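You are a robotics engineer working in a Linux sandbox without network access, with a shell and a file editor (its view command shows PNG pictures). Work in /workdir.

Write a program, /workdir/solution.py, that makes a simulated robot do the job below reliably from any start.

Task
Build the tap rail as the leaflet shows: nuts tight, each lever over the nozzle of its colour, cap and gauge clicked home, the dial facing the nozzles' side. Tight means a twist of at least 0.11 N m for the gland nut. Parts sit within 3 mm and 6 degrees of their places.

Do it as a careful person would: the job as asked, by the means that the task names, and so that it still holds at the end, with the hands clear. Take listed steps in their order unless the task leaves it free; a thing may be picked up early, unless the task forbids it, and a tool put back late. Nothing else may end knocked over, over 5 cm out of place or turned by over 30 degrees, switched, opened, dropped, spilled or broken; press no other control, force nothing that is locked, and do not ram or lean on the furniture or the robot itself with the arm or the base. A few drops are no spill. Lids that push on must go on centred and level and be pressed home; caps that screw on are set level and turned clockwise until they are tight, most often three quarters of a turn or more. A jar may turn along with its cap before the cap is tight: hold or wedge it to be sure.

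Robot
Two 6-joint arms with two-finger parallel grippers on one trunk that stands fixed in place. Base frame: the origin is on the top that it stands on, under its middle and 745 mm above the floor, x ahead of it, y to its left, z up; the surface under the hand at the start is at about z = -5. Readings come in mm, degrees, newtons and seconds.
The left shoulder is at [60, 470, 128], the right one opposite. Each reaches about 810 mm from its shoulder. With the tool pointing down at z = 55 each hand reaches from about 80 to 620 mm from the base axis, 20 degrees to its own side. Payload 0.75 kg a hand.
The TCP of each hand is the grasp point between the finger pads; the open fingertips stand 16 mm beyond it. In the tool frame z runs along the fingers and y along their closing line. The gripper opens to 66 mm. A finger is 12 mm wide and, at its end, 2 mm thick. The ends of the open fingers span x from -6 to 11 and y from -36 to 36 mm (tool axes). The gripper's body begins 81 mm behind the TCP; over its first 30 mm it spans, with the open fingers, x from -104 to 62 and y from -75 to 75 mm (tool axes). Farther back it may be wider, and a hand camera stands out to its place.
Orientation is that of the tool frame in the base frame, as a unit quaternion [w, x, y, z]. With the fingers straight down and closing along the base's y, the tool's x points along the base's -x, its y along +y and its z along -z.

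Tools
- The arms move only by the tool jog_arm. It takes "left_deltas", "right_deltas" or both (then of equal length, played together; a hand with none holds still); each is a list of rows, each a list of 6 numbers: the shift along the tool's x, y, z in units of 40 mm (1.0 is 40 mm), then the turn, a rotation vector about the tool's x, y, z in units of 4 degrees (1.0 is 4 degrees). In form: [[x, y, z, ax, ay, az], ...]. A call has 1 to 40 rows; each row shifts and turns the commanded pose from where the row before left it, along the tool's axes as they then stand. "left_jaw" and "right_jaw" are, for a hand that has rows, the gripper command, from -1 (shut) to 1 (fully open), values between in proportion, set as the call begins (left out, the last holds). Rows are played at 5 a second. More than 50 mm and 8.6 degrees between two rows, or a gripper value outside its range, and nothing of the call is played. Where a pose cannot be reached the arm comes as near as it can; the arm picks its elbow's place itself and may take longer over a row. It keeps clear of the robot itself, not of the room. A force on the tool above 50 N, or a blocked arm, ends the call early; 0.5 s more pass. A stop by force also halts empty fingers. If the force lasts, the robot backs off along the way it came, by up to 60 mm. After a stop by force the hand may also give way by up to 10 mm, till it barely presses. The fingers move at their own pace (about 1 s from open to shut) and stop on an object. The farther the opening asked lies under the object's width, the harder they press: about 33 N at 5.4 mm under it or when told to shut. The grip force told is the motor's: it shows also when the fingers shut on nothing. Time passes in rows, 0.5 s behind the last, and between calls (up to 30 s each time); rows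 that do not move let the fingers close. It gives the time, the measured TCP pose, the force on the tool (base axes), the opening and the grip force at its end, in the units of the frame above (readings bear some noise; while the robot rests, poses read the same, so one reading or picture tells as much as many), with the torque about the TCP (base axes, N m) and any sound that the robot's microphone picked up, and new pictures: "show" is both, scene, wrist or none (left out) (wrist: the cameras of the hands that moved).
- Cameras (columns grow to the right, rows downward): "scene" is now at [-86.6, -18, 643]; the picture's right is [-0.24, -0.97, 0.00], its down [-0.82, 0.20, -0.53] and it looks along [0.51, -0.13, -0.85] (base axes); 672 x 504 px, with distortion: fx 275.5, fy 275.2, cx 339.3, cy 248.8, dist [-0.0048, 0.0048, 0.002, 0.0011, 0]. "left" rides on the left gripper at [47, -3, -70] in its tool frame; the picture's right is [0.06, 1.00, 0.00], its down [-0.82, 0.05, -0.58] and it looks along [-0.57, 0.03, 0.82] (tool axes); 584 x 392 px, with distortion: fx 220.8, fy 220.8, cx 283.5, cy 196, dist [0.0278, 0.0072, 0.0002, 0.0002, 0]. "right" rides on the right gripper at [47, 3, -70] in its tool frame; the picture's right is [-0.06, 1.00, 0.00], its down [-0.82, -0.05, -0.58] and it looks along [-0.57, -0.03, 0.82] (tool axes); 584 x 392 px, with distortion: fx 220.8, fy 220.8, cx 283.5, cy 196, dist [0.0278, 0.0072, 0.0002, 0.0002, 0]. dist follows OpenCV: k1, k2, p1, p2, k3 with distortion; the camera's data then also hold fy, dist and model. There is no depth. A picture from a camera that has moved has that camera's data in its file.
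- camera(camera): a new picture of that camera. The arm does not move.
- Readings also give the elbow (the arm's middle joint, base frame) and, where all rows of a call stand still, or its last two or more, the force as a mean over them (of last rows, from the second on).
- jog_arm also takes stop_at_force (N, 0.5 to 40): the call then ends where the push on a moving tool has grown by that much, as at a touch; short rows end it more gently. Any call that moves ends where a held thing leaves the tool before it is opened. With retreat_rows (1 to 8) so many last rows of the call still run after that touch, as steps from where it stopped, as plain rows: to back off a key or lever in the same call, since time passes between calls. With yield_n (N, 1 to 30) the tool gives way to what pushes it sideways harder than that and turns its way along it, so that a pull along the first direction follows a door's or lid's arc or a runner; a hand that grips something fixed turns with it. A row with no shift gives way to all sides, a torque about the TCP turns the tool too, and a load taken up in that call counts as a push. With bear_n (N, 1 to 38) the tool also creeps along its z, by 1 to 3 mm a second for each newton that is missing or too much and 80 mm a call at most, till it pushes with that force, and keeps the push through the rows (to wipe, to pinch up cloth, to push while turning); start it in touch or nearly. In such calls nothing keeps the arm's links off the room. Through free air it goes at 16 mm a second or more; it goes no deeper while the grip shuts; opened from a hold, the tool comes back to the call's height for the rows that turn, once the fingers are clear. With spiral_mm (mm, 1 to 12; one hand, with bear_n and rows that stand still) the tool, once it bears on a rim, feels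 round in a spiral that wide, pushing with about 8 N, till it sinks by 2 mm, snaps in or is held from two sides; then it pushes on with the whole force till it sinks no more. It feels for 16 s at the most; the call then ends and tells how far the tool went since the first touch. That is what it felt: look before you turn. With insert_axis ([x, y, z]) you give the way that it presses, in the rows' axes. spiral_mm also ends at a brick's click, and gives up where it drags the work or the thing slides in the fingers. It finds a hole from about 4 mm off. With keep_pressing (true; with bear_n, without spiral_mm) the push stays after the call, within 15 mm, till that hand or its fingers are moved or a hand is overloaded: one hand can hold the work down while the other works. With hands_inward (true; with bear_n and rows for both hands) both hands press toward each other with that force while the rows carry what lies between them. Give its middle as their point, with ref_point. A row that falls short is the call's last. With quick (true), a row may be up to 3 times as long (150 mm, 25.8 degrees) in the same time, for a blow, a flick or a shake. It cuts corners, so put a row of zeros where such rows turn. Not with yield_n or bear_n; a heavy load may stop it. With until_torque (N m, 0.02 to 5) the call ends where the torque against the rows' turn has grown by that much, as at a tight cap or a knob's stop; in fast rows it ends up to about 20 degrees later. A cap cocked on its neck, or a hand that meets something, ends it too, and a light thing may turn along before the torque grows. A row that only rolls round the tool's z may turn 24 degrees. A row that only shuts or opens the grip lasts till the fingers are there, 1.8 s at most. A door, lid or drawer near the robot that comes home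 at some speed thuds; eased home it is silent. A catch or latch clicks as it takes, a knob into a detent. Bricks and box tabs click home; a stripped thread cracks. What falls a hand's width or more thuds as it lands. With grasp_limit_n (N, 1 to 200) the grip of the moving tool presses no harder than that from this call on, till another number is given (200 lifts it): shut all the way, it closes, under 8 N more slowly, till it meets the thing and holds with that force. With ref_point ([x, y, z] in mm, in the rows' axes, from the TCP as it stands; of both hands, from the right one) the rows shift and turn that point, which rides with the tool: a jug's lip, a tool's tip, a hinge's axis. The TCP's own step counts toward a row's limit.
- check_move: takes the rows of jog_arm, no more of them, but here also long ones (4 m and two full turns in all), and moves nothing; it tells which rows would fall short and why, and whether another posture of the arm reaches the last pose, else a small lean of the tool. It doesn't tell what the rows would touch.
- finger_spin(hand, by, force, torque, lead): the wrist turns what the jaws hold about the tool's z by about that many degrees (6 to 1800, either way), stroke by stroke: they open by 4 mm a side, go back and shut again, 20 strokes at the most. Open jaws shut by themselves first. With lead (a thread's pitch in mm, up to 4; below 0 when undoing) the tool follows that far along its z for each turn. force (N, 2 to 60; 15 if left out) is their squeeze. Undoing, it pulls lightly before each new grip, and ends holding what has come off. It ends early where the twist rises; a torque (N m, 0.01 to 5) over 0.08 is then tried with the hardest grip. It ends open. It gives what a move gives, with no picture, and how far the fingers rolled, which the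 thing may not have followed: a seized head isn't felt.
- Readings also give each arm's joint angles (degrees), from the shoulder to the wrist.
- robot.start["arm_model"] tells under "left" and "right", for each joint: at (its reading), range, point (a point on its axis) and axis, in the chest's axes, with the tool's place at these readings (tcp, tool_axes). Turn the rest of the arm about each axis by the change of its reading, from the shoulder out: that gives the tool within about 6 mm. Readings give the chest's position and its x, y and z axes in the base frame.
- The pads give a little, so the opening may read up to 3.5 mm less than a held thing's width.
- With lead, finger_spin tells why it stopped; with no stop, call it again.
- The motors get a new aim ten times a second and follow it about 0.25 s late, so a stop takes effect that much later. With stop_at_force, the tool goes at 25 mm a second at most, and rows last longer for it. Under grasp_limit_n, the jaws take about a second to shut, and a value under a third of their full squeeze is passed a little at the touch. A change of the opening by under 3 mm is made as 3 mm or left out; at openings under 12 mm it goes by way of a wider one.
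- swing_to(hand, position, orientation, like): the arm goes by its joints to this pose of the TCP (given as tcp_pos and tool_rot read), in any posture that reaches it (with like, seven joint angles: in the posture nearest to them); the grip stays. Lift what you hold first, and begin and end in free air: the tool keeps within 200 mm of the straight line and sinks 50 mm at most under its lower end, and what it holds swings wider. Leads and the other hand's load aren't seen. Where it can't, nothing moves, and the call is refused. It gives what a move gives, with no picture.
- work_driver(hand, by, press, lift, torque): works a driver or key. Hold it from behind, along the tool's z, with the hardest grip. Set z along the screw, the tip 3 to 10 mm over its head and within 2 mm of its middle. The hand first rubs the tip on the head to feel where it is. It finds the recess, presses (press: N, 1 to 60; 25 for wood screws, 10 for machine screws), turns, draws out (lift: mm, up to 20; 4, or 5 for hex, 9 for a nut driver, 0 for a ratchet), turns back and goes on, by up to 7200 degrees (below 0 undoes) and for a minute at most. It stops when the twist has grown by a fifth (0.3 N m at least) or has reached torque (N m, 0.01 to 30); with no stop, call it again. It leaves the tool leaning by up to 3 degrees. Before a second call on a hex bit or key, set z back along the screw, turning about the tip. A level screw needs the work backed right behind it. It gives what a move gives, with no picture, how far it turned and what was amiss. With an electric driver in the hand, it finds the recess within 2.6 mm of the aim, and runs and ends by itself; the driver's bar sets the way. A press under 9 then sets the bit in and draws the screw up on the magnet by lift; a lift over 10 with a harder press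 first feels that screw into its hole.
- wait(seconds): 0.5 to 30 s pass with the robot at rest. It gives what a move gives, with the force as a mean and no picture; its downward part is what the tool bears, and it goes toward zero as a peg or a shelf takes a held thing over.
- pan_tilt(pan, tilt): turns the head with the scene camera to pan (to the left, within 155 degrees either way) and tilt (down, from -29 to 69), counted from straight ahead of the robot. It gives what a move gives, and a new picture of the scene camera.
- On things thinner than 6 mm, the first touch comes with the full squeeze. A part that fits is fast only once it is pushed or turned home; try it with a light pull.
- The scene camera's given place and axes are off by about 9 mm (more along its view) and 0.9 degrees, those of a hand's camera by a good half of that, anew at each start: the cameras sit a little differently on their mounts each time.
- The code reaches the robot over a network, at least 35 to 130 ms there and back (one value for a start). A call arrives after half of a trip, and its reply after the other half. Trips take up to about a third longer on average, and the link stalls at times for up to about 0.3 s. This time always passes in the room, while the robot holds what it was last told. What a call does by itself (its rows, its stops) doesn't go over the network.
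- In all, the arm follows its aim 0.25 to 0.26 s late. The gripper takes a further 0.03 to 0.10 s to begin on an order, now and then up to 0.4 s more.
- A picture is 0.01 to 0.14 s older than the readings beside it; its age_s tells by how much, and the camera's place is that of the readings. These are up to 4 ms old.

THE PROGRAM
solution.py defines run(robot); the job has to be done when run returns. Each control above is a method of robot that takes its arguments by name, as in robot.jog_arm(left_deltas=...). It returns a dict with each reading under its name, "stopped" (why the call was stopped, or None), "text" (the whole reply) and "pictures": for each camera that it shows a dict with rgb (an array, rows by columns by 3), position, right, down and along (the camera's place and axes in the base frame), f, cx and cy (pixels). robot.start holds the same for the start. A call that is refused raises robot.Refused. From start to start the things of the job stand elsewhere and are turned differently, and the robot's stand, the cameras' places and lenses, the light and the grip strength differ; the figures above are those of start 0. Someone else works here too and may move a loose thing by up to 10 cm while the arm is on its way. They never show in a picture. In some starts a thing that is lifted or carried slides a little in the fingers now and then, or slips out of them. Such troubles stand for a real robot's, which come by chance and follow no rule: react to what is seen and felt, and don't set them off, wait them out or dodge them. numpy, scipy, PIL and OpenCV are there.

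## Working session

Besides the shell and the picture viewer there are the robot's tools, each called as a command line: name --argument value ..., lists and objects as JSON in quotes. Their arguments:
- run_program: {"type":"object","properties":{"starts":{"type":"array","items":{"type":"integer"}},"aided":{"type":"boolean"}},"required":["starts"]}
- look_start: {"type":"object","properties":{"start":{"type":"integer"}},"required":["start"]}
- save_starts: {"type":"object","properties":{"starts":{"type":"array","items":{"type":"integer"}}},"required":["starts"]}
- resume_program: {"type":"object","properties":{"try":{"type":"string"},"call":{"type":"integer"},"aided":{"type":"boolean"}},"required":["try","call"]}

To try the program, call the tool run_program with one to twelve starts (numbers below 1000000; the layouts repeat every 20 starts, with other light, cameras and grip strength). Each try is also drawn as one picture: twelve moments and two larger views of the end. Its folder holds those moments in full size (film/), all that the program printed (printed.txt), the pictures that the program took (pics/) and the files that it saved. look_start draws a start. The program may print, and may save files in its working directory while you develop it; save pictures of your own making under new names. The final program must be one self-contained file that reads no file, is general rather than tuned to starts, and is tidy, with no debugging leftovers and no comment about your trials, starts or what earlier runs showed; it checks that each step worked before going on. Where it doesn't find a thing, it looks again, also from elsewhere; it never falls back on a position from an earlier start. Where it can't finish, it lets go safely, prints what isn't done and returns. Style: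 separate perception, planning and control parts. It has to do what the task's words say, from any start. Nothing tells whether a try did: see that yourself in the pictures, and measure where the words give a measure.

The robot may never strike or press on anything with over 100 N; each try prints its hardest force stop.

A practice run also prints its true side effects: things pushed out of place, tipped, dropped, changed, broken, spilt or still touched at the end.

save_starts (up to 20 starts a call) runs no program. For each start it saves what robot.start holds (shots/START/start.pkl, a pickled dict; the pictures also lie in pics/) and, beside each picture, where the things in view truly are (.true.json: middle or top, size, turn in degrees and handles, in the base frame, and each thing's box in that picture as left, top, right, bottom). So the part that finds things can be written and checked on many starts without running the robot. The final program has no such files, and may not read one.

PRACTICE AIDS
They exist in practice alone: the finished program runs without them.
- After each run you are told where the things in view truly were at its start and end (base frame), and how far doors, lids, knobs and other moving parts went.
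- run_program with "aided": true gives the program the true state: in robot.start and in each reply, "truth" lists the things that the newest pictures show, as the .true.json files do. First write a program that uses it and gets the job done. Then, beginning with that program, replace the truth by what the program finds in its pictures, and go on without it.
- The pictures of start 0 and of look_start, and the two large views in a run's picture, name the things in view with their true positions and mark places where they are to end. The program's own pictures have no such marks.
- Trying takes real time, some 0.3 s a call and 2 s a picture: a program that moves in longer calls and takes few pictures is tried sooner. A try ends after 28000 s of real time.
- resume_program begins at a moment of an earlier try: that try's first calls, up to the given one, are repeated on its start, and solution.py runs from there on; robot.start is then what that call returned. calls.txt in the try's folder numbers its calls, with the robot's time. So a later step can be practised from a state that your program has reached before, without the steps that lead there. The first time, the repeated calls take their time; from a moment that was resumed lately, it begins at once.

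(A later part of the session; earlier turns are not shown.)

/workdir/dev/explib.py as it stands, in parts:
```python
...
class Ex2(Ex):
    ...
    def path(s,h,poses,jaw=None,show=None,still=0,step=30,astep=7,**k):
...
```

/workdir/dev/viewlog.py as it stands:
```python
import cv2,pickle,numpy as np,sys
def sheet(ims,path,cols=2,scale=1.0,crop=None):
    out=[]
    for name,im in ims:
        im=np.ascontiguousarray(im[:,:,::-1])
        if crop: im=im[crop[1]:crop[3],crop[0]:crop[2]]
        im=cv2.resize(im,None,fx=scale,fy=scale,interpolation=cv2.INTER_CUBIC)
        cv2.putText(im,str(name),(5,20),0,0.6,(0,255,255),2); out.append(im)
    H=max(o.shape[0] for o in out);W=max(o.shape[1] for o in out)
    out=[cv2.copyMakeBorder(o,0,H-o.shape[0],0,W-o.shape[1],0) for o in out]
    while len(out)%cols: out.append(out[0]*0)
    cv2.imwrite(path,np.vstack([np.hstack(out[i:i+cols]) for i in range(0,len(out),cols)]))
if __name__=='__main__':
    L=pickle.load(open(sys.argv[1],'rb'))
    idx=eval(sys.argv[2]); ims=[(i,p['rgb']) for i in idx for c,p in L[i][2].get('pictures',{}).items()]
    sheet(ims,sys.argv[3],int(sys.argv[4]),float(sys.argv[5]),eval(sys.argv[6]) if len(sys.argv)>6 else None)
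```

View /workdir/v/a.png

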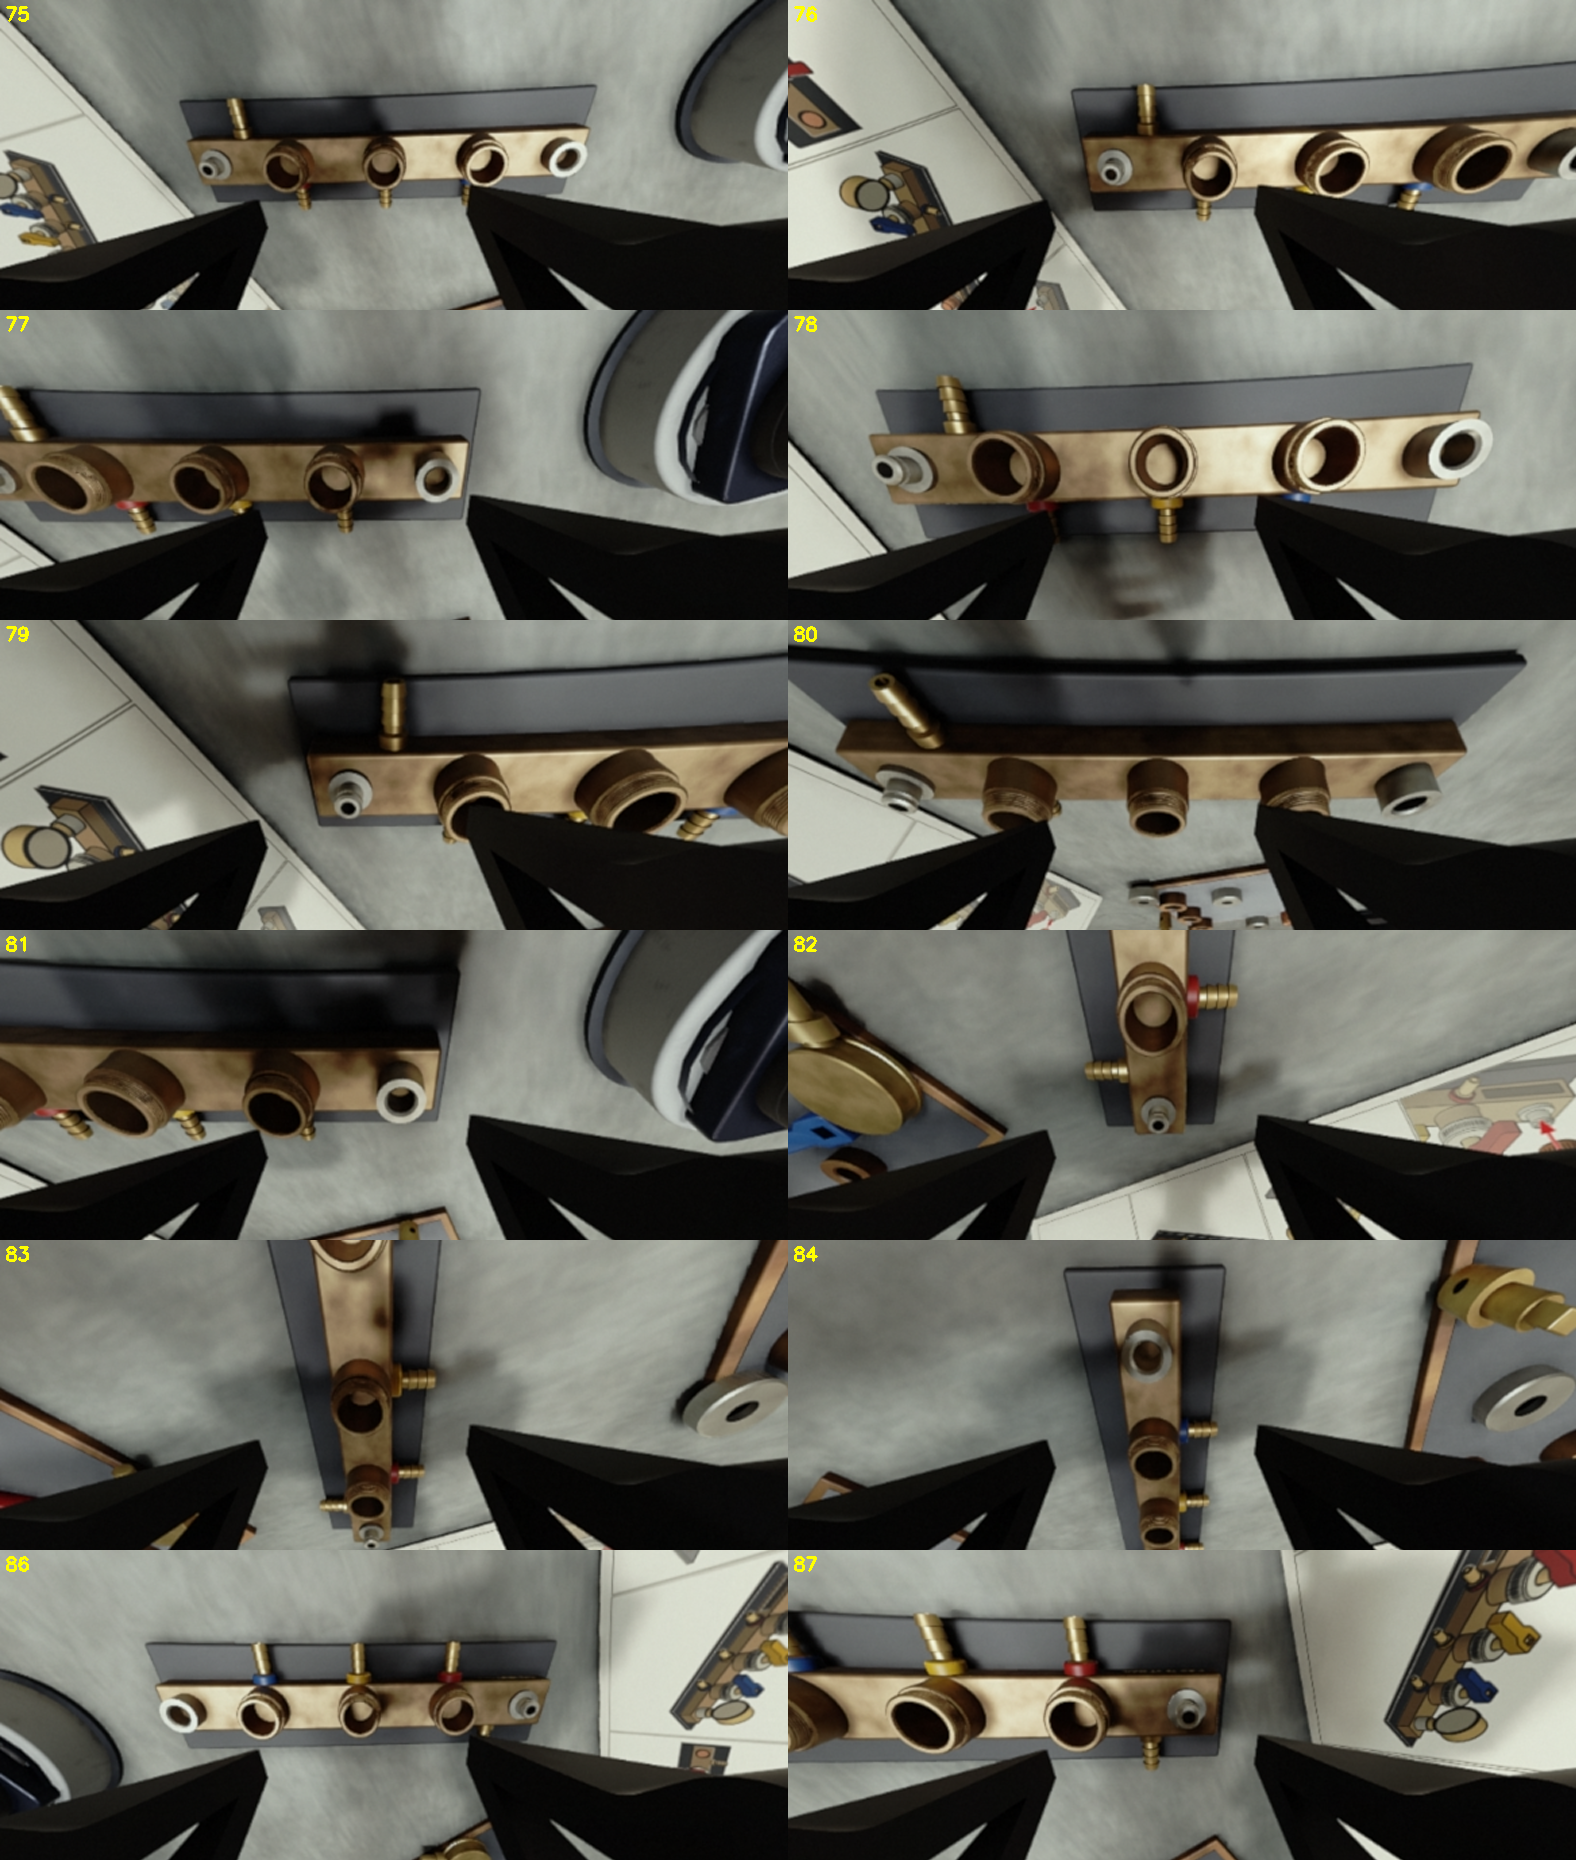

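View /workdir/v/b.png

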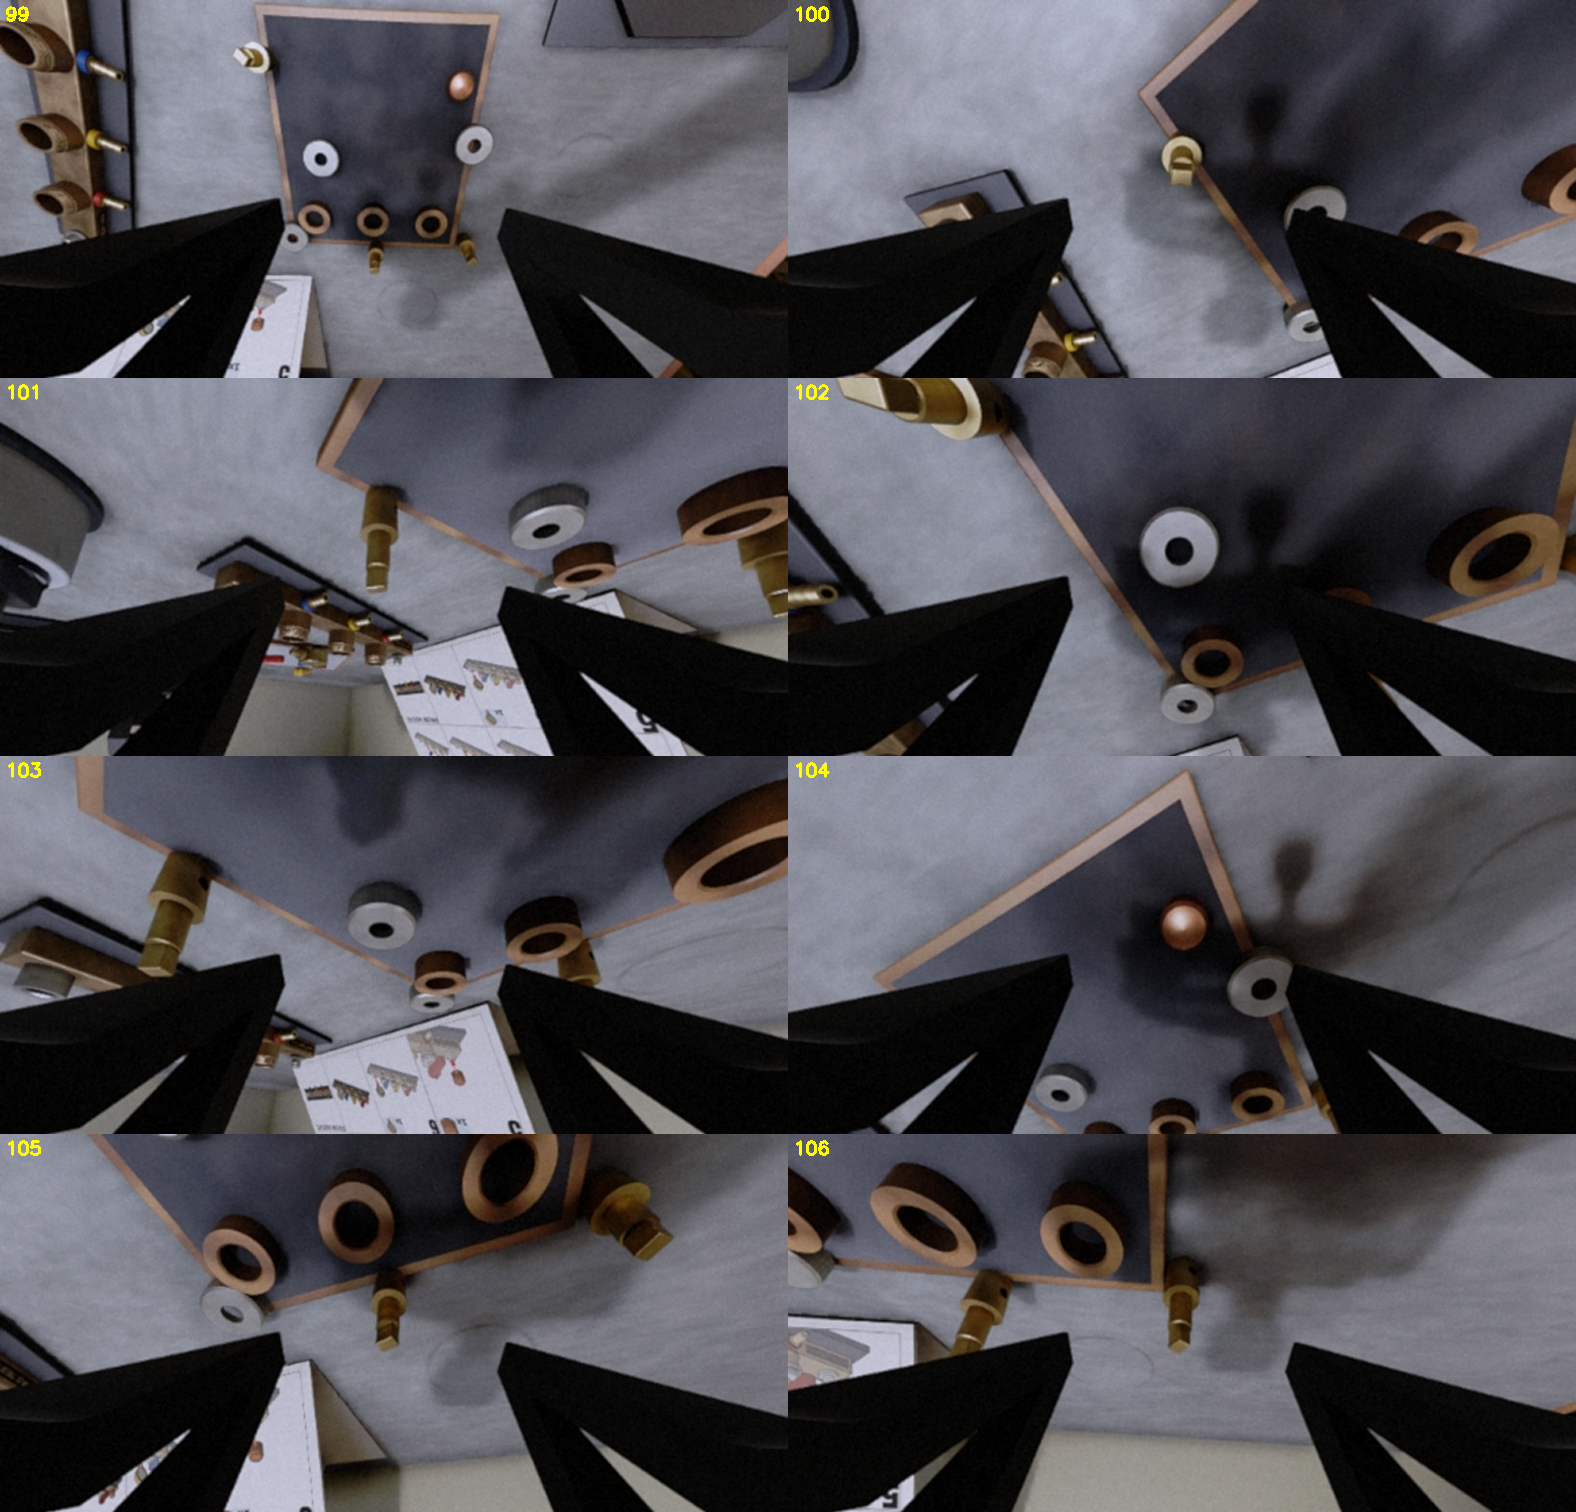

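```bash
mkdir -p /workdir/src && cd /workdir && cat > src/10_geometry.py <<'EOF'
# ----------------------------------------------------------------------------
# Geometry. Lengths are in mm, angles in degrees, poses are 4 x 4 matrices.
# ----------------------------------------------------------------------------

X, Y, Z = np.eye(3)


def unit(v):
    v = np.asarray(v, float)
    return v / np.maximum(np.linalg.norm(v, axis=-1, keepdims=True), 1e-12)


def rotation(vector):
    """Rotation matrix of a rotation vector in degrees."""
    return cv2.Rodrigues(np.radians(np.asarray(vector, float)))[0]


def rotation_vector(matrix):
    return Rotation.from_matrix(matrix[:3, :3]).as_rotvec(degrees=True)


def pose(position=(0, 0, 0), matrix=None):
    result = np.eye(4)
    result[:3, 3] = position
    if matrix is not None:
        result[:3, :3] = matrix
    return result


def shift(x, y, z):
    return pose((x, y, z))


def turn(axis, angle):
    return pose(matrix=rotation(np.asarray(axis, float) * angle))


def inverse(p):
    return pose(-p[:3, :3].T @ p[:3, 3], p[:3, :3].T)


def apply(p, points):
    return np.asarray(points, float) @ p[:3, :3].T + p[:3, 3]


def nudge(p, step):
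    """The pose shifted by step[:3] and turned about its own origin by step[3:]."""
    return pose(p[:3, 3] + step[:3], rotation(step[3:]) @ p[:3, :3])


def difference(p, reference):
    """The step that nudges reference onto p."""
    return np.r_[p[:3, 3] - reference[:3, 3], rotation_vector(p[:3, :3] @ reference[:3, :3].T)]


def angle_between(a, b):
    return math.degrees(math.acos(float(np.clip(unit(a) @ unit(b), -1, 1))))


def alignment(a, b):
    """The smallest rotation that takes direction a to direction b."""
    axis = np.cross(a, b)
    if np.linalg.norm(axis) < 1e-9:
        axis = np.cross(a, X if abs(unit(a)[0]) < 0.9 else Y)
    return rotation(unit(axis) * angle_between(a, b))


def heading(direction):
    return math.degrees(math.atan2(direction[1], direction[0]))


def wrap(angle, period=360.0):
    return (angle + period / 2) % period - period / 2


def distance(a, b):
    return float(np.linalg.norm(np.asarray(a, float) - np.asarray(b, float)))
EOF
cat > src/00_head.py <<'EOF'
import itertools
import math

import cv2
import numpy as np
from scipy.optimize import least_squares
from scipy.spatial.transform import Rotation
EOF
cat > dev/fitcore.py <<'EOF'
# first version of shapes and edge fitting (used for measuring)
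class Shape:
    def __init__(self, spacing=2.5):
        self.spacing = spacing; self.pts=[]; self.tan=[]; self.tag=[]; self.cones=[]; self.boxes=[]
    def line(self,a,b,n=None,tag=''):
        a=np.array(a,float);b=np.array(b,float)
        n=n or max(2,int(np.linalg.norm(b-a)/self.spacing))
        t=(np.arange(n)+.5)/n
        self.pts.append(a+t[:,None]*(b-a)); self.tan.append(np.tile(unit(b-a),(n,1))); self.tag+= [tag]*n
    def circle(self,F,r,z,n=32,tag=''):
        t=np.arange(n)*2*np.pi/n
        self.pts.append(apply(F,np.c_[r*np.cos(t),r*np.sin(t),np.full(n,z)])); self.tan.append(np.c_[-np.sin(t),np.cos(t),0*t]@F[:3,:3].T); self.tag+=[tag]*n
    def cone(self,F,r0,z0,r1,z1,n=5,tag=''):
        self.cones.append((F,r0,z0,r1,z1,n,tag))
    def box(self,lo,hi,F=np.eye(4)):
        self.boxes.append((F,np.array(lo,float),np.array(hi,float)))
    def box_edges(self,lo,hi,ns,F=np.eye(4),bottom=True,tag=''):
        self.box(lo,hi,F); c=np.array([lo,hi],float)
        for ax in range(3):
            o=[a for a in range(3) if a!=ax]
            for i in (0,1):
                for j in (0,1):
                    a=c[0].copy(); a[o[0]]=c[i,o[0]]; a[o[1]]=c[j,o[1]]; b=a.copy(); b[ax]=c[1,ax]
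                    if not bottom and ax<2 and j==0: continue
                    if ns[ax]: self.line(apply(F,a),apply(F,b),ns[ax],tag+'xyz'[ax]+str(i)+str(j))
    def outline(self,eye):
        P=list(self.pts);T=list(self.tan);tags=list(self.tag)
        for F,r0,z0,r1,z1,n,tag in self.cones:
            if not n: continue
            e=apply(inverse(F),eye); k=(r1-r0)/(z1-z0); d=np.hypot(e[0],e[1]); re=r0+k*(e[2]-z0)
            a=np.arccos(np.clip(re/max(d,1e-6),-1,1)); ph=np.arctan2(e[1],e[0]); t=(np.arange(n)+.5)/n
            for s in(1,-1):
                u=np.array([np.cos(ph+s*a),np.sin(ph+s*a),0])
                p=(r0+t*(r1-r0))[:,None]*u+(z0+t*(z1-z0))[:,None]*Z
                P.append(apply(F,p)); T.append(np.tile(F[:3,:3]@unit(k*u+Z),(n,1))); tags+=[tag]*n
        s_=self; s_.tags=np.array(tags)
        return np.vstack(P),np.vstack(T)
    def hidden(self,P,eye,eps=0.25):
        h=np.zeros(len(P),bool)
        for F,lo,hi in self.boxes:
            Fi=inverse(F); p=apply(Fi,P); d=apply(Fi,eye)-p; d=np.where(abs(d)<1e-9,1e-9,d)
            a=(lo+eps-p)/d;b=(hi-eps-p)/d
            h|=np.maximum(np.minimum(a,b).max(1),0)<np.minimum(np.maximum(a,b).min(1),1)
        for F,r0,z0,r1,z1,n,tag in self.cones:
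            Fi=inverse(F); p=apply(Fi,P); d=apply(Fi,eye)-p; dz=np.where(abs(d[:,2])<1e-9,1e-9,d[:,2])
            a=(z0+eps-p[:,2])/dz;b=(z1-eps-p[:,2])/dz
            t0=np.maximum(np.minimum(a,b),0);t1=np.minimum(np.maximum(a,b),1)
            k=(r1-r0)/(z1-z0); ra=r0-eps+k*(p[:,2]-z0); rb=k*dz
            A=d[:,0]**2+d[:,1]**2-rb**2;B=p[:,0]*d[:,0]+p[:,1]*d[:,1]-ra*rb;C=p[:,0]**2+p[:,1]**2-ra**2
            tm=np.clip(-B/np.where(abs(A)<1e-9,1e-9,A),t0,np.maximum(t0,t1))
            g=lambda t:A*t*t+2*B*t+C
            h|=(t0<t1)&(np.minimum(np.minimum(g(t0),g(t1)),g(tm))<0)
        return h
class Cam:
    def __init__(s,pic):
        s.rgb=pic['rgb']; s.f=np.array([pic['f'],pic.get('fy',pic['f'])]); s.c=np.array([pic['cx'],pic['cy']]); s.k=np.array(pic['dist'],float)
        U,_,V=np.linalg.svd(np.c_[pic['right'],pic['down'],pic['along']]); s.pose=pose(pic['position'],U@V)
        s.img=cv2.GaussianBlur(np.sqrt(s.rgb.astype(np.float32)+4)*16,(0,0),0.6)
        s.mask=None
    def project(s,P):
        z=np.maximum(P[...,2],1); x=np.clip(P[...,0]/z,-3,3);y=np.clip(P[...,1]/z,-3,3);r=x*x+y*y;k1,k2,p1,p2,k3=s.k
        g=1+r*(k1+r*(k2+r*k3))
        return np.stack([x*g+2*p1*x*y+p2*(r+2*x*x),y*g+p1*(r+2*y*y)+2*p2*x*y],-1)*s.f+s.c
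    def ray(s,uv):
        K=np.array([[s.f[0],0,s.c[0]],[0,s.f[1],s.c[1]],[0,0,1]])
        x=cv2.undistortPointsIter(np.array(uv,float).reshape(-1,1,2),K,s.k,None,None,(3,30,1e-8)).reshape(-1,2)
        return np.c_[x,np.ones(len(x))]
    def search(s,uv,n,reach):
        st=0.5; o=np.arange(-reach-1.5,reach+1.51,st); t=np.c_[-n[:,1],n[:,0]]; prof=0
        for w in(-1,0,1):
            m=(uv+w*t)[:,None]+o[None,:,None]*n[:,None]
            prof=prof+cv2.remap(s.img,m.astype(np.float32),None,cv2.INTER_CUBIC,borderMode=cv2.BORDER_REPLICATE)/3
        g=np.linalg.norm(prof[:,2:]-prof[:,:-2],axis=2); o=o[1:-1]
        pk=(g[:,1:-1]>=g[:,:-2])&(g[:,1:-1]>g[:,2:])
        sc=np.where(pk,np.sqrt(g[:,1:-1])*np.exp(-.5*(o[1:-1]/(0.7*reach))**2),0)
        i=sc.argmax(1)+1; r=np.arange(len(i)); a,b,c=g[r,i-1],g[r,i],g[r,i+1]
        off=o[i]+st*np.clip(.5*(a-c)/np.minimum(a-2*b+c,-1e-6),-1,1)
        return off,np.where(sc.max(1)>0,b,0)
def measure(shape,cam,T,reach):
    eye=inverse(T)[:3,3]; P,Tn=shape.outline(eye); vis=~shape.hidden(P,eye)
    Pc=apply(T,P); uv=cam.project(Pc); d=cam.project(Pc+0.2*Tn@T[:3,:3].T)-uv
    H,W=cam.rgb.shape[:2]
    vis&=(uv[:,0]>3)&(uv[:,0]<W-4)&(uv[:,1]>3)&(uv[:,1]<H-4)&(Pc[:,2]>10)
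    if cam.mask is not None:
        ij=np.clip(np.round(uv).astype(int),0,[W-1,H-1]); vis&=~cam.mask[ij[:,1],ij[:,0]]
    d=unit(d); n=np.c_[-d[:,1],d[:,0]]; idx=np.nonzero(vis)[0]
    off,g=cam.search(uv[idx],n[idx],reach)
    return idx,Pc[idx],uv[idx],n[idx],off,g
def fit(shape,cam,T,reaches=(10,8,6,4,3,2,2,1.5),prior=None):
    T0=T
    for reach in reaches:
        idx,Pc,uv,n,off,g=measure(shape,cam,T,reach)
        z=Pc[:,2]; a=n*cam.f/z[:,None]; Jt=np.c_[a,-(a*Pc[:,:2]).sum(1)/z]; J=np.c_[Jt,np.radians(np.cross(Pc-T[:3,3],Jt))]
        w0=np.clip((g-3)/12,0,1); d=np.zeros(6); I=np.diag(1/np.array(prior if prior is not None else [30,30,30,10,10,10],float)**2)
        for it in range(5):
            r=off-J@d; w=w0/(1+(r/(0.25*reach))**2)/ (0.3*reach)**2
            d=np.linalg.solve(J.T@(w[:,None]*J)+I,J.T@(w*off)-I@difference(T,T0))
        T=nudge(T,d)
    return T,float(np.mean(w0*(abs(off)<0.8)))
def overlay(shape,cam,T,scale=3,pad=15):
    idx,Pc,uv,n,off,g=measure(shape,cam,T,2)
    lo=np.maximum(uv.min(0)-pad,0).astype(int);hi=(uv.max(0)+pad).astype(int)
    im=(255*(cam.rgb[lo[1]:hi[1],lo[0]:hi[0]]/255.)**0.7).astype(np.uint8)
    im=cv2.resize(im,None,fx=scale,fy=scale,interpolation=cv2.INTER_CUBIC)
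    for p,o,gg in zip((uv-lo+.5)*scale-.5,off,g):
        cv2.circle(im,(int(p[0]*16),int(p[1]*16)),20,(0,255,0) if abs(o)<.6 and gg>6 else (255,0,255),-1,cv2.LINE_AA,4)
    return im
EOF
cat > dev/common.py <<'EOF'
import sys,pickle,json,time
sys.path.insert(0,'/workdir/dev')
exec(open('/workdir/src/00_head.py').read()); exec(open('/workdir/src/10_geometry.py').read()); exec(open('/workdir/dev/fitcore.py').read())
from viewlog import sheet
np.set_printoptions(suppress=True,linewidth=200,precision=2)
def toolpose(r,h):
    q=r[h+'_tool_rot']; return pose(r[h+'_tcp_pos'],Rotation.from_quat([*q[1:],q[0]]).as_matrix())
EOF
cat > dev/m1.py <<'EOF'
from common import *
L=pickle.load(open('/workdir/runs/004_start0/log.pkl','rb'))
# hand-picked points (sheet px / 1.35): spigot top, three bosses' tops, socket top, plate corners
def px(k,x,y): return np.array([(x-788*(k%2))/1.35,(y-310*(k//2))/1.35])
ids=[75,76,77,78,79,80,81,82,83,84,86,87]
obs={0:dict(s=(208,169),a=(287,172),b=(384,167),c=(484,164),g=(569,159),p1=(180,101),p2=(596,86),p3=(217,203),b1=(188,141),b2=(589,128),b3=(201,184)),
1:dict(s=(1111,174),a=(1211,176),b=(1338,169),c=(1479,160),p1=(1072,90),p3=(1094,211),b1=(1083,138),b3=(1090,191)),
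2:dict(a=(60,485),b=(202,484),c=(332,485),g=(436,481),p2=(480,389),p4=(464,520),b2=(466,441),b4=(459,498)),
3:dict(s=(882,467),a=(1003,466),b=(1163,463),c=(1326,455),g=(1461,448),p1=(877,391),p2=(1472,364),b1=(870,435),b2=(1479,413),b3=(893,502)),
4:dict(s=(348,807),b=(637,808),p1=(290,680),p3=(319,825),b1=(307,756),b3=(316,816)),
5:dict(s=(897,803),b=(1157,821),g=(1411,803),p2=(1525,660),b1=(837,749),b2=(1466,750)),
6:dict(b=(116,1106),c=(275,1108),g=(401,1100),p2=(459,972),p4=(441,1122),b2=(440,1050),b4=(435,1110)),
7:dict(s=(1158,1125),a=(1151,1025),p1=(1106,1126),p3=(1215,1123)),
9:dict(g=(1149,1357),c=(1154,1463),b=(1159,1536),p2=(1065,1270),p4=(1224,1267),b2=(1111,1303),b4=(1179,1302)),
10:dict(s=(1528,1710),a=(1455,1715),b=(1360,1717),c=(261,1717),g=(179,1715),p4=(146,1644),p3=(1344,1641))}
obs[10]=dict(s=(528,1710),a=(455,1715),b=(360,1717),c=(261,1717),g=(179,1715),p4=(146,1644),p3=(556,1641),p2=(190,1748),b4=(157,1686),b3=(549,1680))
cams={k:Cam(L[ids[k]][2]['pictures']['right']) for k in obs}
W=pose((255,-63,-5),rotation(Z*158))
names='sx sz ax bx cx tz gx gz pw pz bl bw bz'.split(); g0=[-118,48,-65,-5,55,54,115,44,38,6,135,15,28]
def pts(g):
    sx,sz,ax,bx,cx,tz,gx,gz,pw,pz,bl,bw,bz=g; tz=54
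    return dict(s=(sx,0,sz),a=(ax,0,tz),b=(bx,0,tz),c=(cx,0,tz),g=(gx,0,gz),p1=(-145,pw,pz),p2=(145,pw,pz),p3=(-145,-pw,pz),p4=(145,-pw,pz),b1=(-bl,bw,bz),b2=(bl,bw,bz),b3=(-bl,-bw,bz),b4=(bl,-bw,bz))
def res(v):
    P=pts(v[:13]); o=[(v[:13]-g0)*0.01]
    for j,k in enumerate(obs):
        T=nudge(inverse(cams[k].pose)@W,v[13+6*j:19+6*j])
        for n,p in obs[k].items(): o.append(cams[k].project(apply(T,P[n]))-px(k,*p))
    return np.concatenate(o)
r=least_squares(res,np.r_[g0,np.zeros(6*len(obs))],loss='soft_l1')
print(dict(zip(names,r.x[:13].round(1))),r.fun.std()); print(r.x[13:].reshape(-1,6))
EOF
cd dev && python3 m1.py
```

```text
{'sx': np.float64(-119.5), 'sz': np.float64(47.6), 'ax': np.float64(-65.5), 'bx': np.float64(-0.2), 'cx': np.float64(65.1), 'tz': np.float64(54.0), 'gx': np.float64(119.6), 'gz': np.float64(47.5), 'pw': np.float64(37.7), 'pz': np.float64(9.3), 'bl': np.float64(136.7), 'bw': np.float64(15.0), 'bz': np.float64(30.7)} 0.791427328824251
[[ -2.92  -7.75   3.64  -2.2   -0.84   1.7 ]
 [ -3.92  -5.28   4.22  -1.23  -0.     1.38]
 [ -4.66 -13.     0.47  -1.24  -2.22   1.57]
 [ -3.59  -7.68   3.53  -1.61  -0.5    1.52]
 [ -5.82  -4.14   6.49  -1.88  -0.96   2.03]
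 [ -9.01  -8.76   0.87  -3.26  -2.3    2.29]
 [ -5.33 -14.86  -2.17  -3.05  -2.07   2.18]
 [ -4.81  -7.54  -4.61   3.06  -1.75   1.01]
 [-15.94 -11.19   3.93  -0.7   -2.94   0.27]
 [-15.08  -7.42   4.91  -0.8   -2.88  -0.06]]
```

```bash
cd /workdir; python3 -c "
import pickle,cv2,numpy as np
L=pickle.load(open('runs/004_start0/log.pkl','rb'))
def c(i,x0,y0,x1,y1,s):
    p=list(L[i][2]['pictures'].values())[0]['rgb'][y0:y1,x0:x1]
    p=(255*(p/255.)**0.65).astype(np.uint8)
    return cv2.resize(p[:,:,::-1],None,fx=s,fy=s,interpolation=cv2.INTER_CUBIC)
a=c(80,20,20,330,170,5); b=c(80,274,20,584,170,5)
d=np.hstack([c(103,80,50,235,200,5),c(102,20,0,175,150,5)])
cv2.imwrite('v/a.png',np.vstack([a,b[200:],d]))
"
```

```text
(no output)
```

View /workdir/v/a.png

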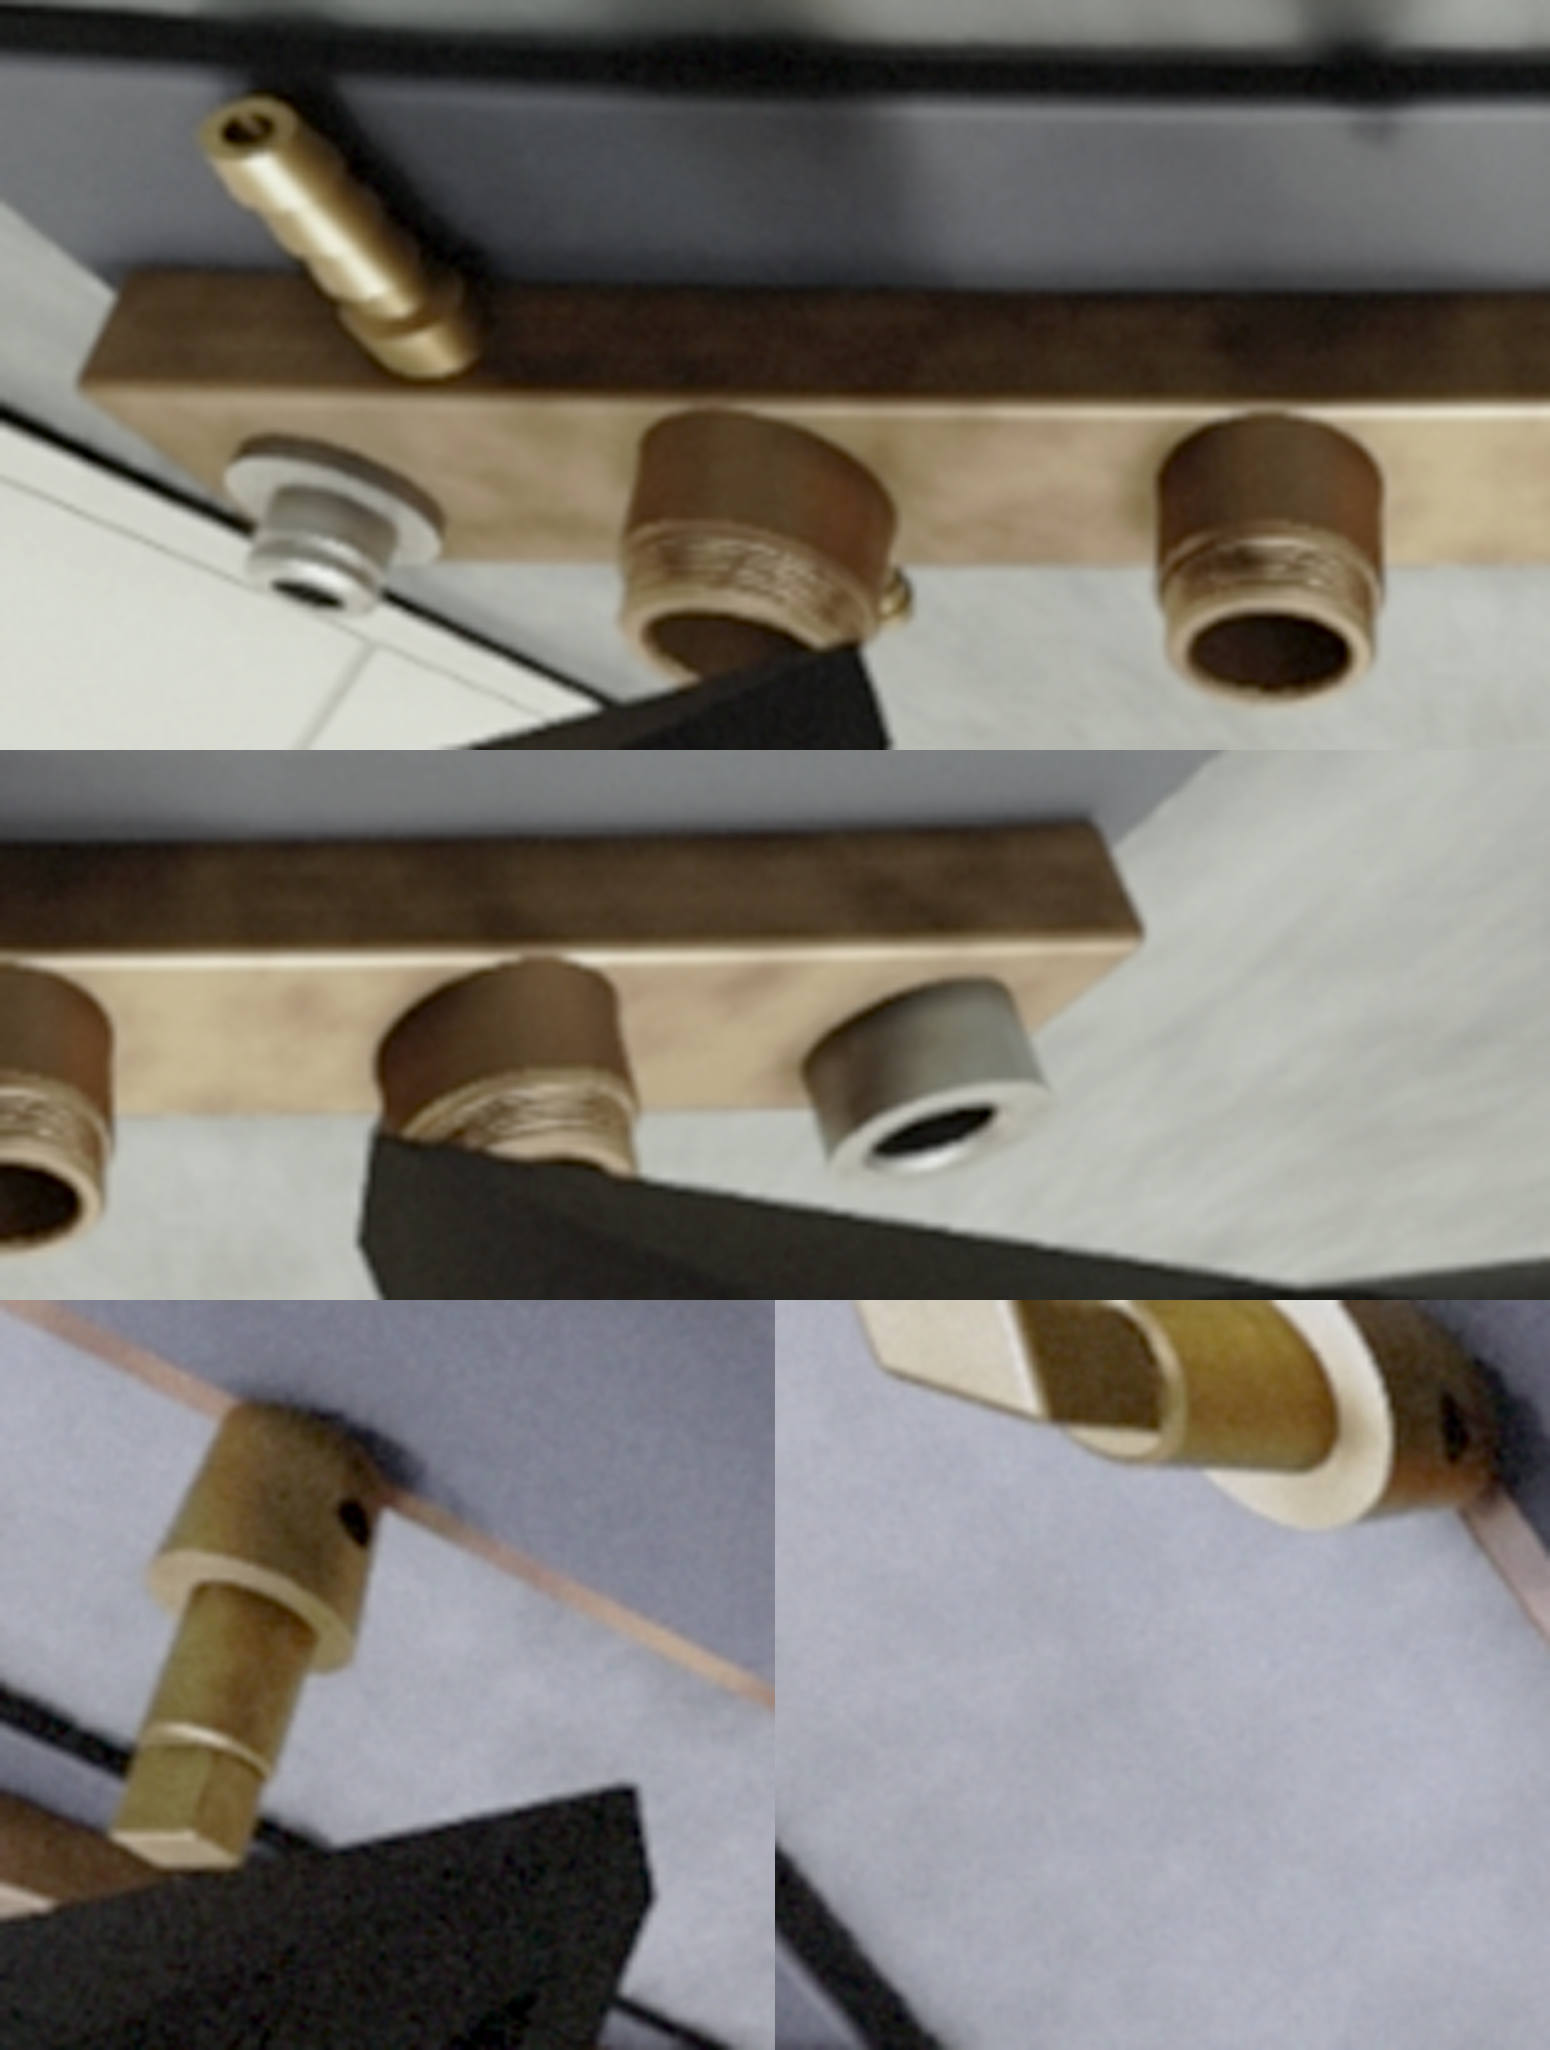

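```bash
cd /workdir/dev && cat >> common.py <<'EOF'
def finger_mask(cam):
    g=cv2.GaussianBlur(cam.rgb.max(2).astype(np.float32),(0,0),1.5)
    m=(g<48).astype(np.uint8); m[:130]=0
    m=cv2.morphologyEx(m,cv2.MORPH_OPEN,np.ones((9,9),np.uint8))
    n,l=cv2.connectedComponents(m); keep=set(l[-1][l[-1]>0])|set(l[200:,0][l[200:,0]>0])|set(l[200:,-1][l[200:,-1]>0])
    return cv2.dilate(np.isin(l,list(keep)).astype(np.uint8),np.ones((9,9),np.uint8))>0
def geofit(make,g,free,views,reaches=(3,2,2,1.5,1.5),sig=3.,priors=None):
    """views: list of [cam,T]; joint fit of geometry g (dict) and poses"""
    g=dict(g); g0=dict(g)
    for reach in reaches:
        sh=make(g); H=np.zeros((len(free),)*2); b=np.zeros(len(free)); sh2=[make({**g,k:g[k]+.01}) for k in free]
        for vi,v in enumerate(views):
            cam,T=v[:2]; T,s=fit(sh,cam,T,(reach,reach)); v[1]=T
            idx,Pc,uv,n,off,gr=measure(sh,cam,T,reach); eye=inverse(T)[:3,3]
            z=Pc[:,2]; a=n*cam.f/z[:,None]; Jt=np.c_[a,-(a*Pc[:,:2]).sum(1)/z]; J=np.c_[Jt,np.radians(np.cross(Pc-T[:3,3],Jt))]
            G=np.stack([((apply(T,s2.outline(eye)[0][idx])-Pc)/.01*Jt).sum(1) for s2 in sh2],1)
            w=np.clip((gr-3)/12,0,1)/(1+(off/(0.25*reach))**2)/0.25
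            A=J.T@(w[:,None]*J)+np.eye(6)*1e-3;B=J.T@(w[:,None]*G)
            H+=G.T@(w[:,None]*G)-B.T@np.linalg.solve(A,B); b+=G.T@(w*off)-B.T@np.linalg.solve(A,J.T@(w*off))
        H+=np.eye(len(free))/sig**2; b-=np.array([g[k]-g0[k] for k in free])/sig**2
        d=np.linalg.solve(H,b)
        for k,x in zip(free,d): g[k]+=1.3*x
    sd=np.sqrt(np.diag(np.linalg.inv(H)))
    print(' '.join(f'{k}={g[k]:.2f}({s:.2f})' for k,s in zip(free,sd)))
    return g
EOF
cat > m2.py <<'EOF'
from common import *
L=pickle.load(open('/workdir/runs/004_start0/log.pkl','rb'))
def rail(g):
    s=Shape(); G=type('G',(),g)
    s.box_edges((-G.pl,-G.pw,0),(G.pl,G.pw,G.pz),(40,14,0),bottom=False,tag='plate')
    s.box_edges((-G.bl,-G.bw,G.pz),(G.bl,G.bw,G.bz),(50,8,4),bottom=False,tag='bar')
    for x in(-G.px,0,G.px):
        F=shift(x,0,0); s.cone(F,G.r1,G.bz,G.r1,G.z1); s.cone(F,G.r2,G.z1,G.r2,G.tz,2)
        s.circle(F,G.r1,G.bz);s.circle(F,G.r1,G.z1);s.circle(F,G.r2,G.tz);s.circle(F,G.r3,G.tz)
        F=shift(x,0,G.nz)@turn(X,90); s.cone(F,G.nr,G.bw,G.nr,G.ny,2); s.circle(F,G.nr,G.ny,16); s.cone(F,G.nr2,G.ny,G.nr2,G.ny2,6); s.circle(F,G.nr2,G.ny2,8)
    F=shift(G.ix,0,G.iz)@turn(X,-90); s.cone(F,G.ir,G.bw+5,G.ir,G.iy,8)
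    F=shift(-G.sx,0,0); s.cone(F,G.fr,G.bz,G.fr,G.fz,1); s.circle(F,G.fr,G.fz,24); s.cone(F,G.sr,G.fz,G.sr,G.sz,4); s.circle(F,G.sh,G.sz,12); s.circle(F,G.sr,G.fz,12)
    F=shift(G.gx,0,0); s.cone(F,G.gr,G.bz,G.gr,G.gz); s.circle(F,G.gr,G.bz,24);s.circle(F,G.gr,G.gz,24);s.circle(F,G.gh,G.gz-G.gd,20)
    return s
g=dict(pl=145,pw=37.7,pz=8,bl=136.5,bw=15,bz=30,px=65,r1=15,z1=45,r2=13.5,r3=10.5,tz=54,nz=20,nr=7.5,ny=20,nr2=4,ny2=40,ix=-104,iz=20,ir=4.5,iy=40,sx=120,fr=11,fz=33,sr=6,sz=47,sh=3,gx=120,gr=12,gz=47,gh=7,gd=0.5)
W=pose((255,-63,-5),rotation(Z*158)); sh=rail(g); views=[]
ini={75:[-2.92,-7.75,3.64,-2.2,-.84,1.7],76:[-3.92,-5.28,4.22,-1.23,0,1.38],77:[-4.66,-13,.47,-1.24,-2.22,1.57],78:[-3.59,-7.68,3.53,-1.61,-.5,1.52],79:[-5.82,-4.14,6.49,-1.88,-.96,2.03],80:[-9.01,-8.76,.87,-3.26,-2.3,2.29],81:[-5.33,-14.86,-2.17,-3.05,-2.07,2.18],82:[-4.81,-7.54,-4.61,3.06,-1.75,1.01],84:[-15.94,-11.19,3.93,-.7,-2.94,.27],86:[-15.08,-7.42,4.91,-.8,-2.88,-.06]}
for i,j in ((83,84),(87,86),(88,86)): ini[i]=ini[j]
for i in sorted(ini):
    c=Cam(L[i][2]['pictures']['right']); c.mask=finger_mask(c); T,s=fit(sh,c,nudge(inverse(c.pose)@W,np.array(ini[i])),(8,6,4,3,2,2)); views.append([c,T,i]); print(i,round(s,2),end='; ')
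free=[k for k in g if k not in('pl','tz')]
for it in range(3): g=geofit(rail,g,free,views)
sh=rail(g)
for v in views: print(v[2],round(fit(sh,v[0],v[1],(1.5,))[1],2),difference(v[0].pose@v[1],W))
sheet([(v[2],overlay(sh,v[0],v[1],2.6)) for v in views if v[2] in(78,80,87,88)],'/workdir/v/a.png',1)
pickle.dump((g,[(v[2],v[1]) for v in views]),open('rail_geo.pkl','wb'))
EOF
time python3 m2.py
```

```text
75 0.67; 76 0.69; 77 0.65; 78 0.54; 79 0.6; 80 0.54; 81 0.51; 82 0.58; 83 0.57; 84 0.63; 86 0.67; 87 0.47; 88 0.44; pw=38.18(0.02) pz=7.62(0.08) bl=137.21(0.07) bw=15.30(0.02) bz=28.71(0.05) px=66.03(0.04) r1=14.98(0.01) z1=44.86(0.05) r2=12.87(0.02) r3=10.45(0.02) nz=19.14(0.07) nr=8.36(0.06) ny=20.78(0.05) nr2=4.55(0.03) ny2=39.30(0.06) ix=-104.21(0.11) iz=19.50(0.16) ir=3.67(0.08) iy=38.42(2.58) sx=119.91(0.07) fr=10.07(0.03) fz=33.22(0.08) sr=5.91(0.04) sz=45.25(0.09) sh=2.79(0.04) gx=120.13(0.06) gr=11.00(0.02) gz=44.64(0.08) gh=7.00(3.00) gd=0.50(3.00)
pw=38.17(0.02) pz=7.65(0.08) bl=137.19(0.07) bw=15.33(0.02) bz=28.74(0.05) px=66.00(0.04) r1=14.98(0.01) z1=44.89(0.05) r2=12.74(0.02) r3=10.47(0.02) nz=19.16(0.07) nr=8.42(0.06) ny=20.82(0.05) nr2=4.59(0.03) ny2=39.22(0.06) ix=-103.32(0.10) iz=19.03(0.15) ir=2.82(0.06) iy=36.85(2.42) sx=119.89(0.07) fr=10.07(0.03) fz=33.24(0.08) sr=5.90(0.04) sz=45.26(0.09) sh=2.80(0.04) gx=120.10(0.06) gr=11.00(0.02) gz=44.68(0.08) gh=7.00(3.00) gd=0.50(3.00)
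pw=38.17(0.02) pz=7.65(0.08) bl=137.15(0.07) bw=15.34(0.02) bz=28.77(0.05) px=65.99(0.04) r1=14.99(0.01) z1=44.90(0.05) r2=12.73(0.02) r3=10.47(0.02) nz=19.18(0.07) nr=8.43(0.06) ny=20.83(0.05) nr2=4.58(0.03) ny2=39.22(0.06) ix=-102.61(0.08) iz=19.14(0.13) ir=2.28(0.04) iy=34.29(2.29) sx=119.88(0.07) fr=10.07(0.03) fz=33.24(0.08) sr=5.91(0.04) sz=45.25(0.09) sh=2.79(0.04) gx=120.08(0.06) gr=11.00(0.02) gz=44.71(0.08) gh=7.00(3.00) gd=0.50(3.00)
75 0.88 [ 0.88 -6.75 -5.1   0.24  0.43 -1.75]
76 0.89 [ 3.15 -2.74 -3.9   0.6   0.26 -1.87]
77 0.84 [ -0.26 -11.64  -6.09  -0.13   0.4   -2.01]
78 0.78 [ 0.9  -7.63 -3.91  0.54 -0.13 -1.48]
79 0.82 [ 5.32 -1.24 -3.43  0.42  0.53 -2.57]
80 0.67 [ 6.69 -7.07 -6.24  0.47  1.09 -3.04]
81 0.74 [  0.11 -13.41  -8.48  -0.1    0.75  -2.54]
82 0.74 [-9.09 -0.15 -3.98  0.5   1.71 -2.35]
83 0.71 [-11.05  -5.41  -7.21   0.11   1.67  -2.29]
84 0.69 [-12.48 -11.03 -10.29  -0.44   1.67  -2.11]
86 0.88 [-11.94  10.26  -4.94   1.5    2.22  -1.62]
87 0.79 [-6.54 12.74 -0.49  1.65  2.09 -2.01]
88 0.78 [-8.73  7.5  -6.14  1.47  1.85 -2.02]
real	0m11.008s
user	0m11.025s
sys	0m0.110s
```

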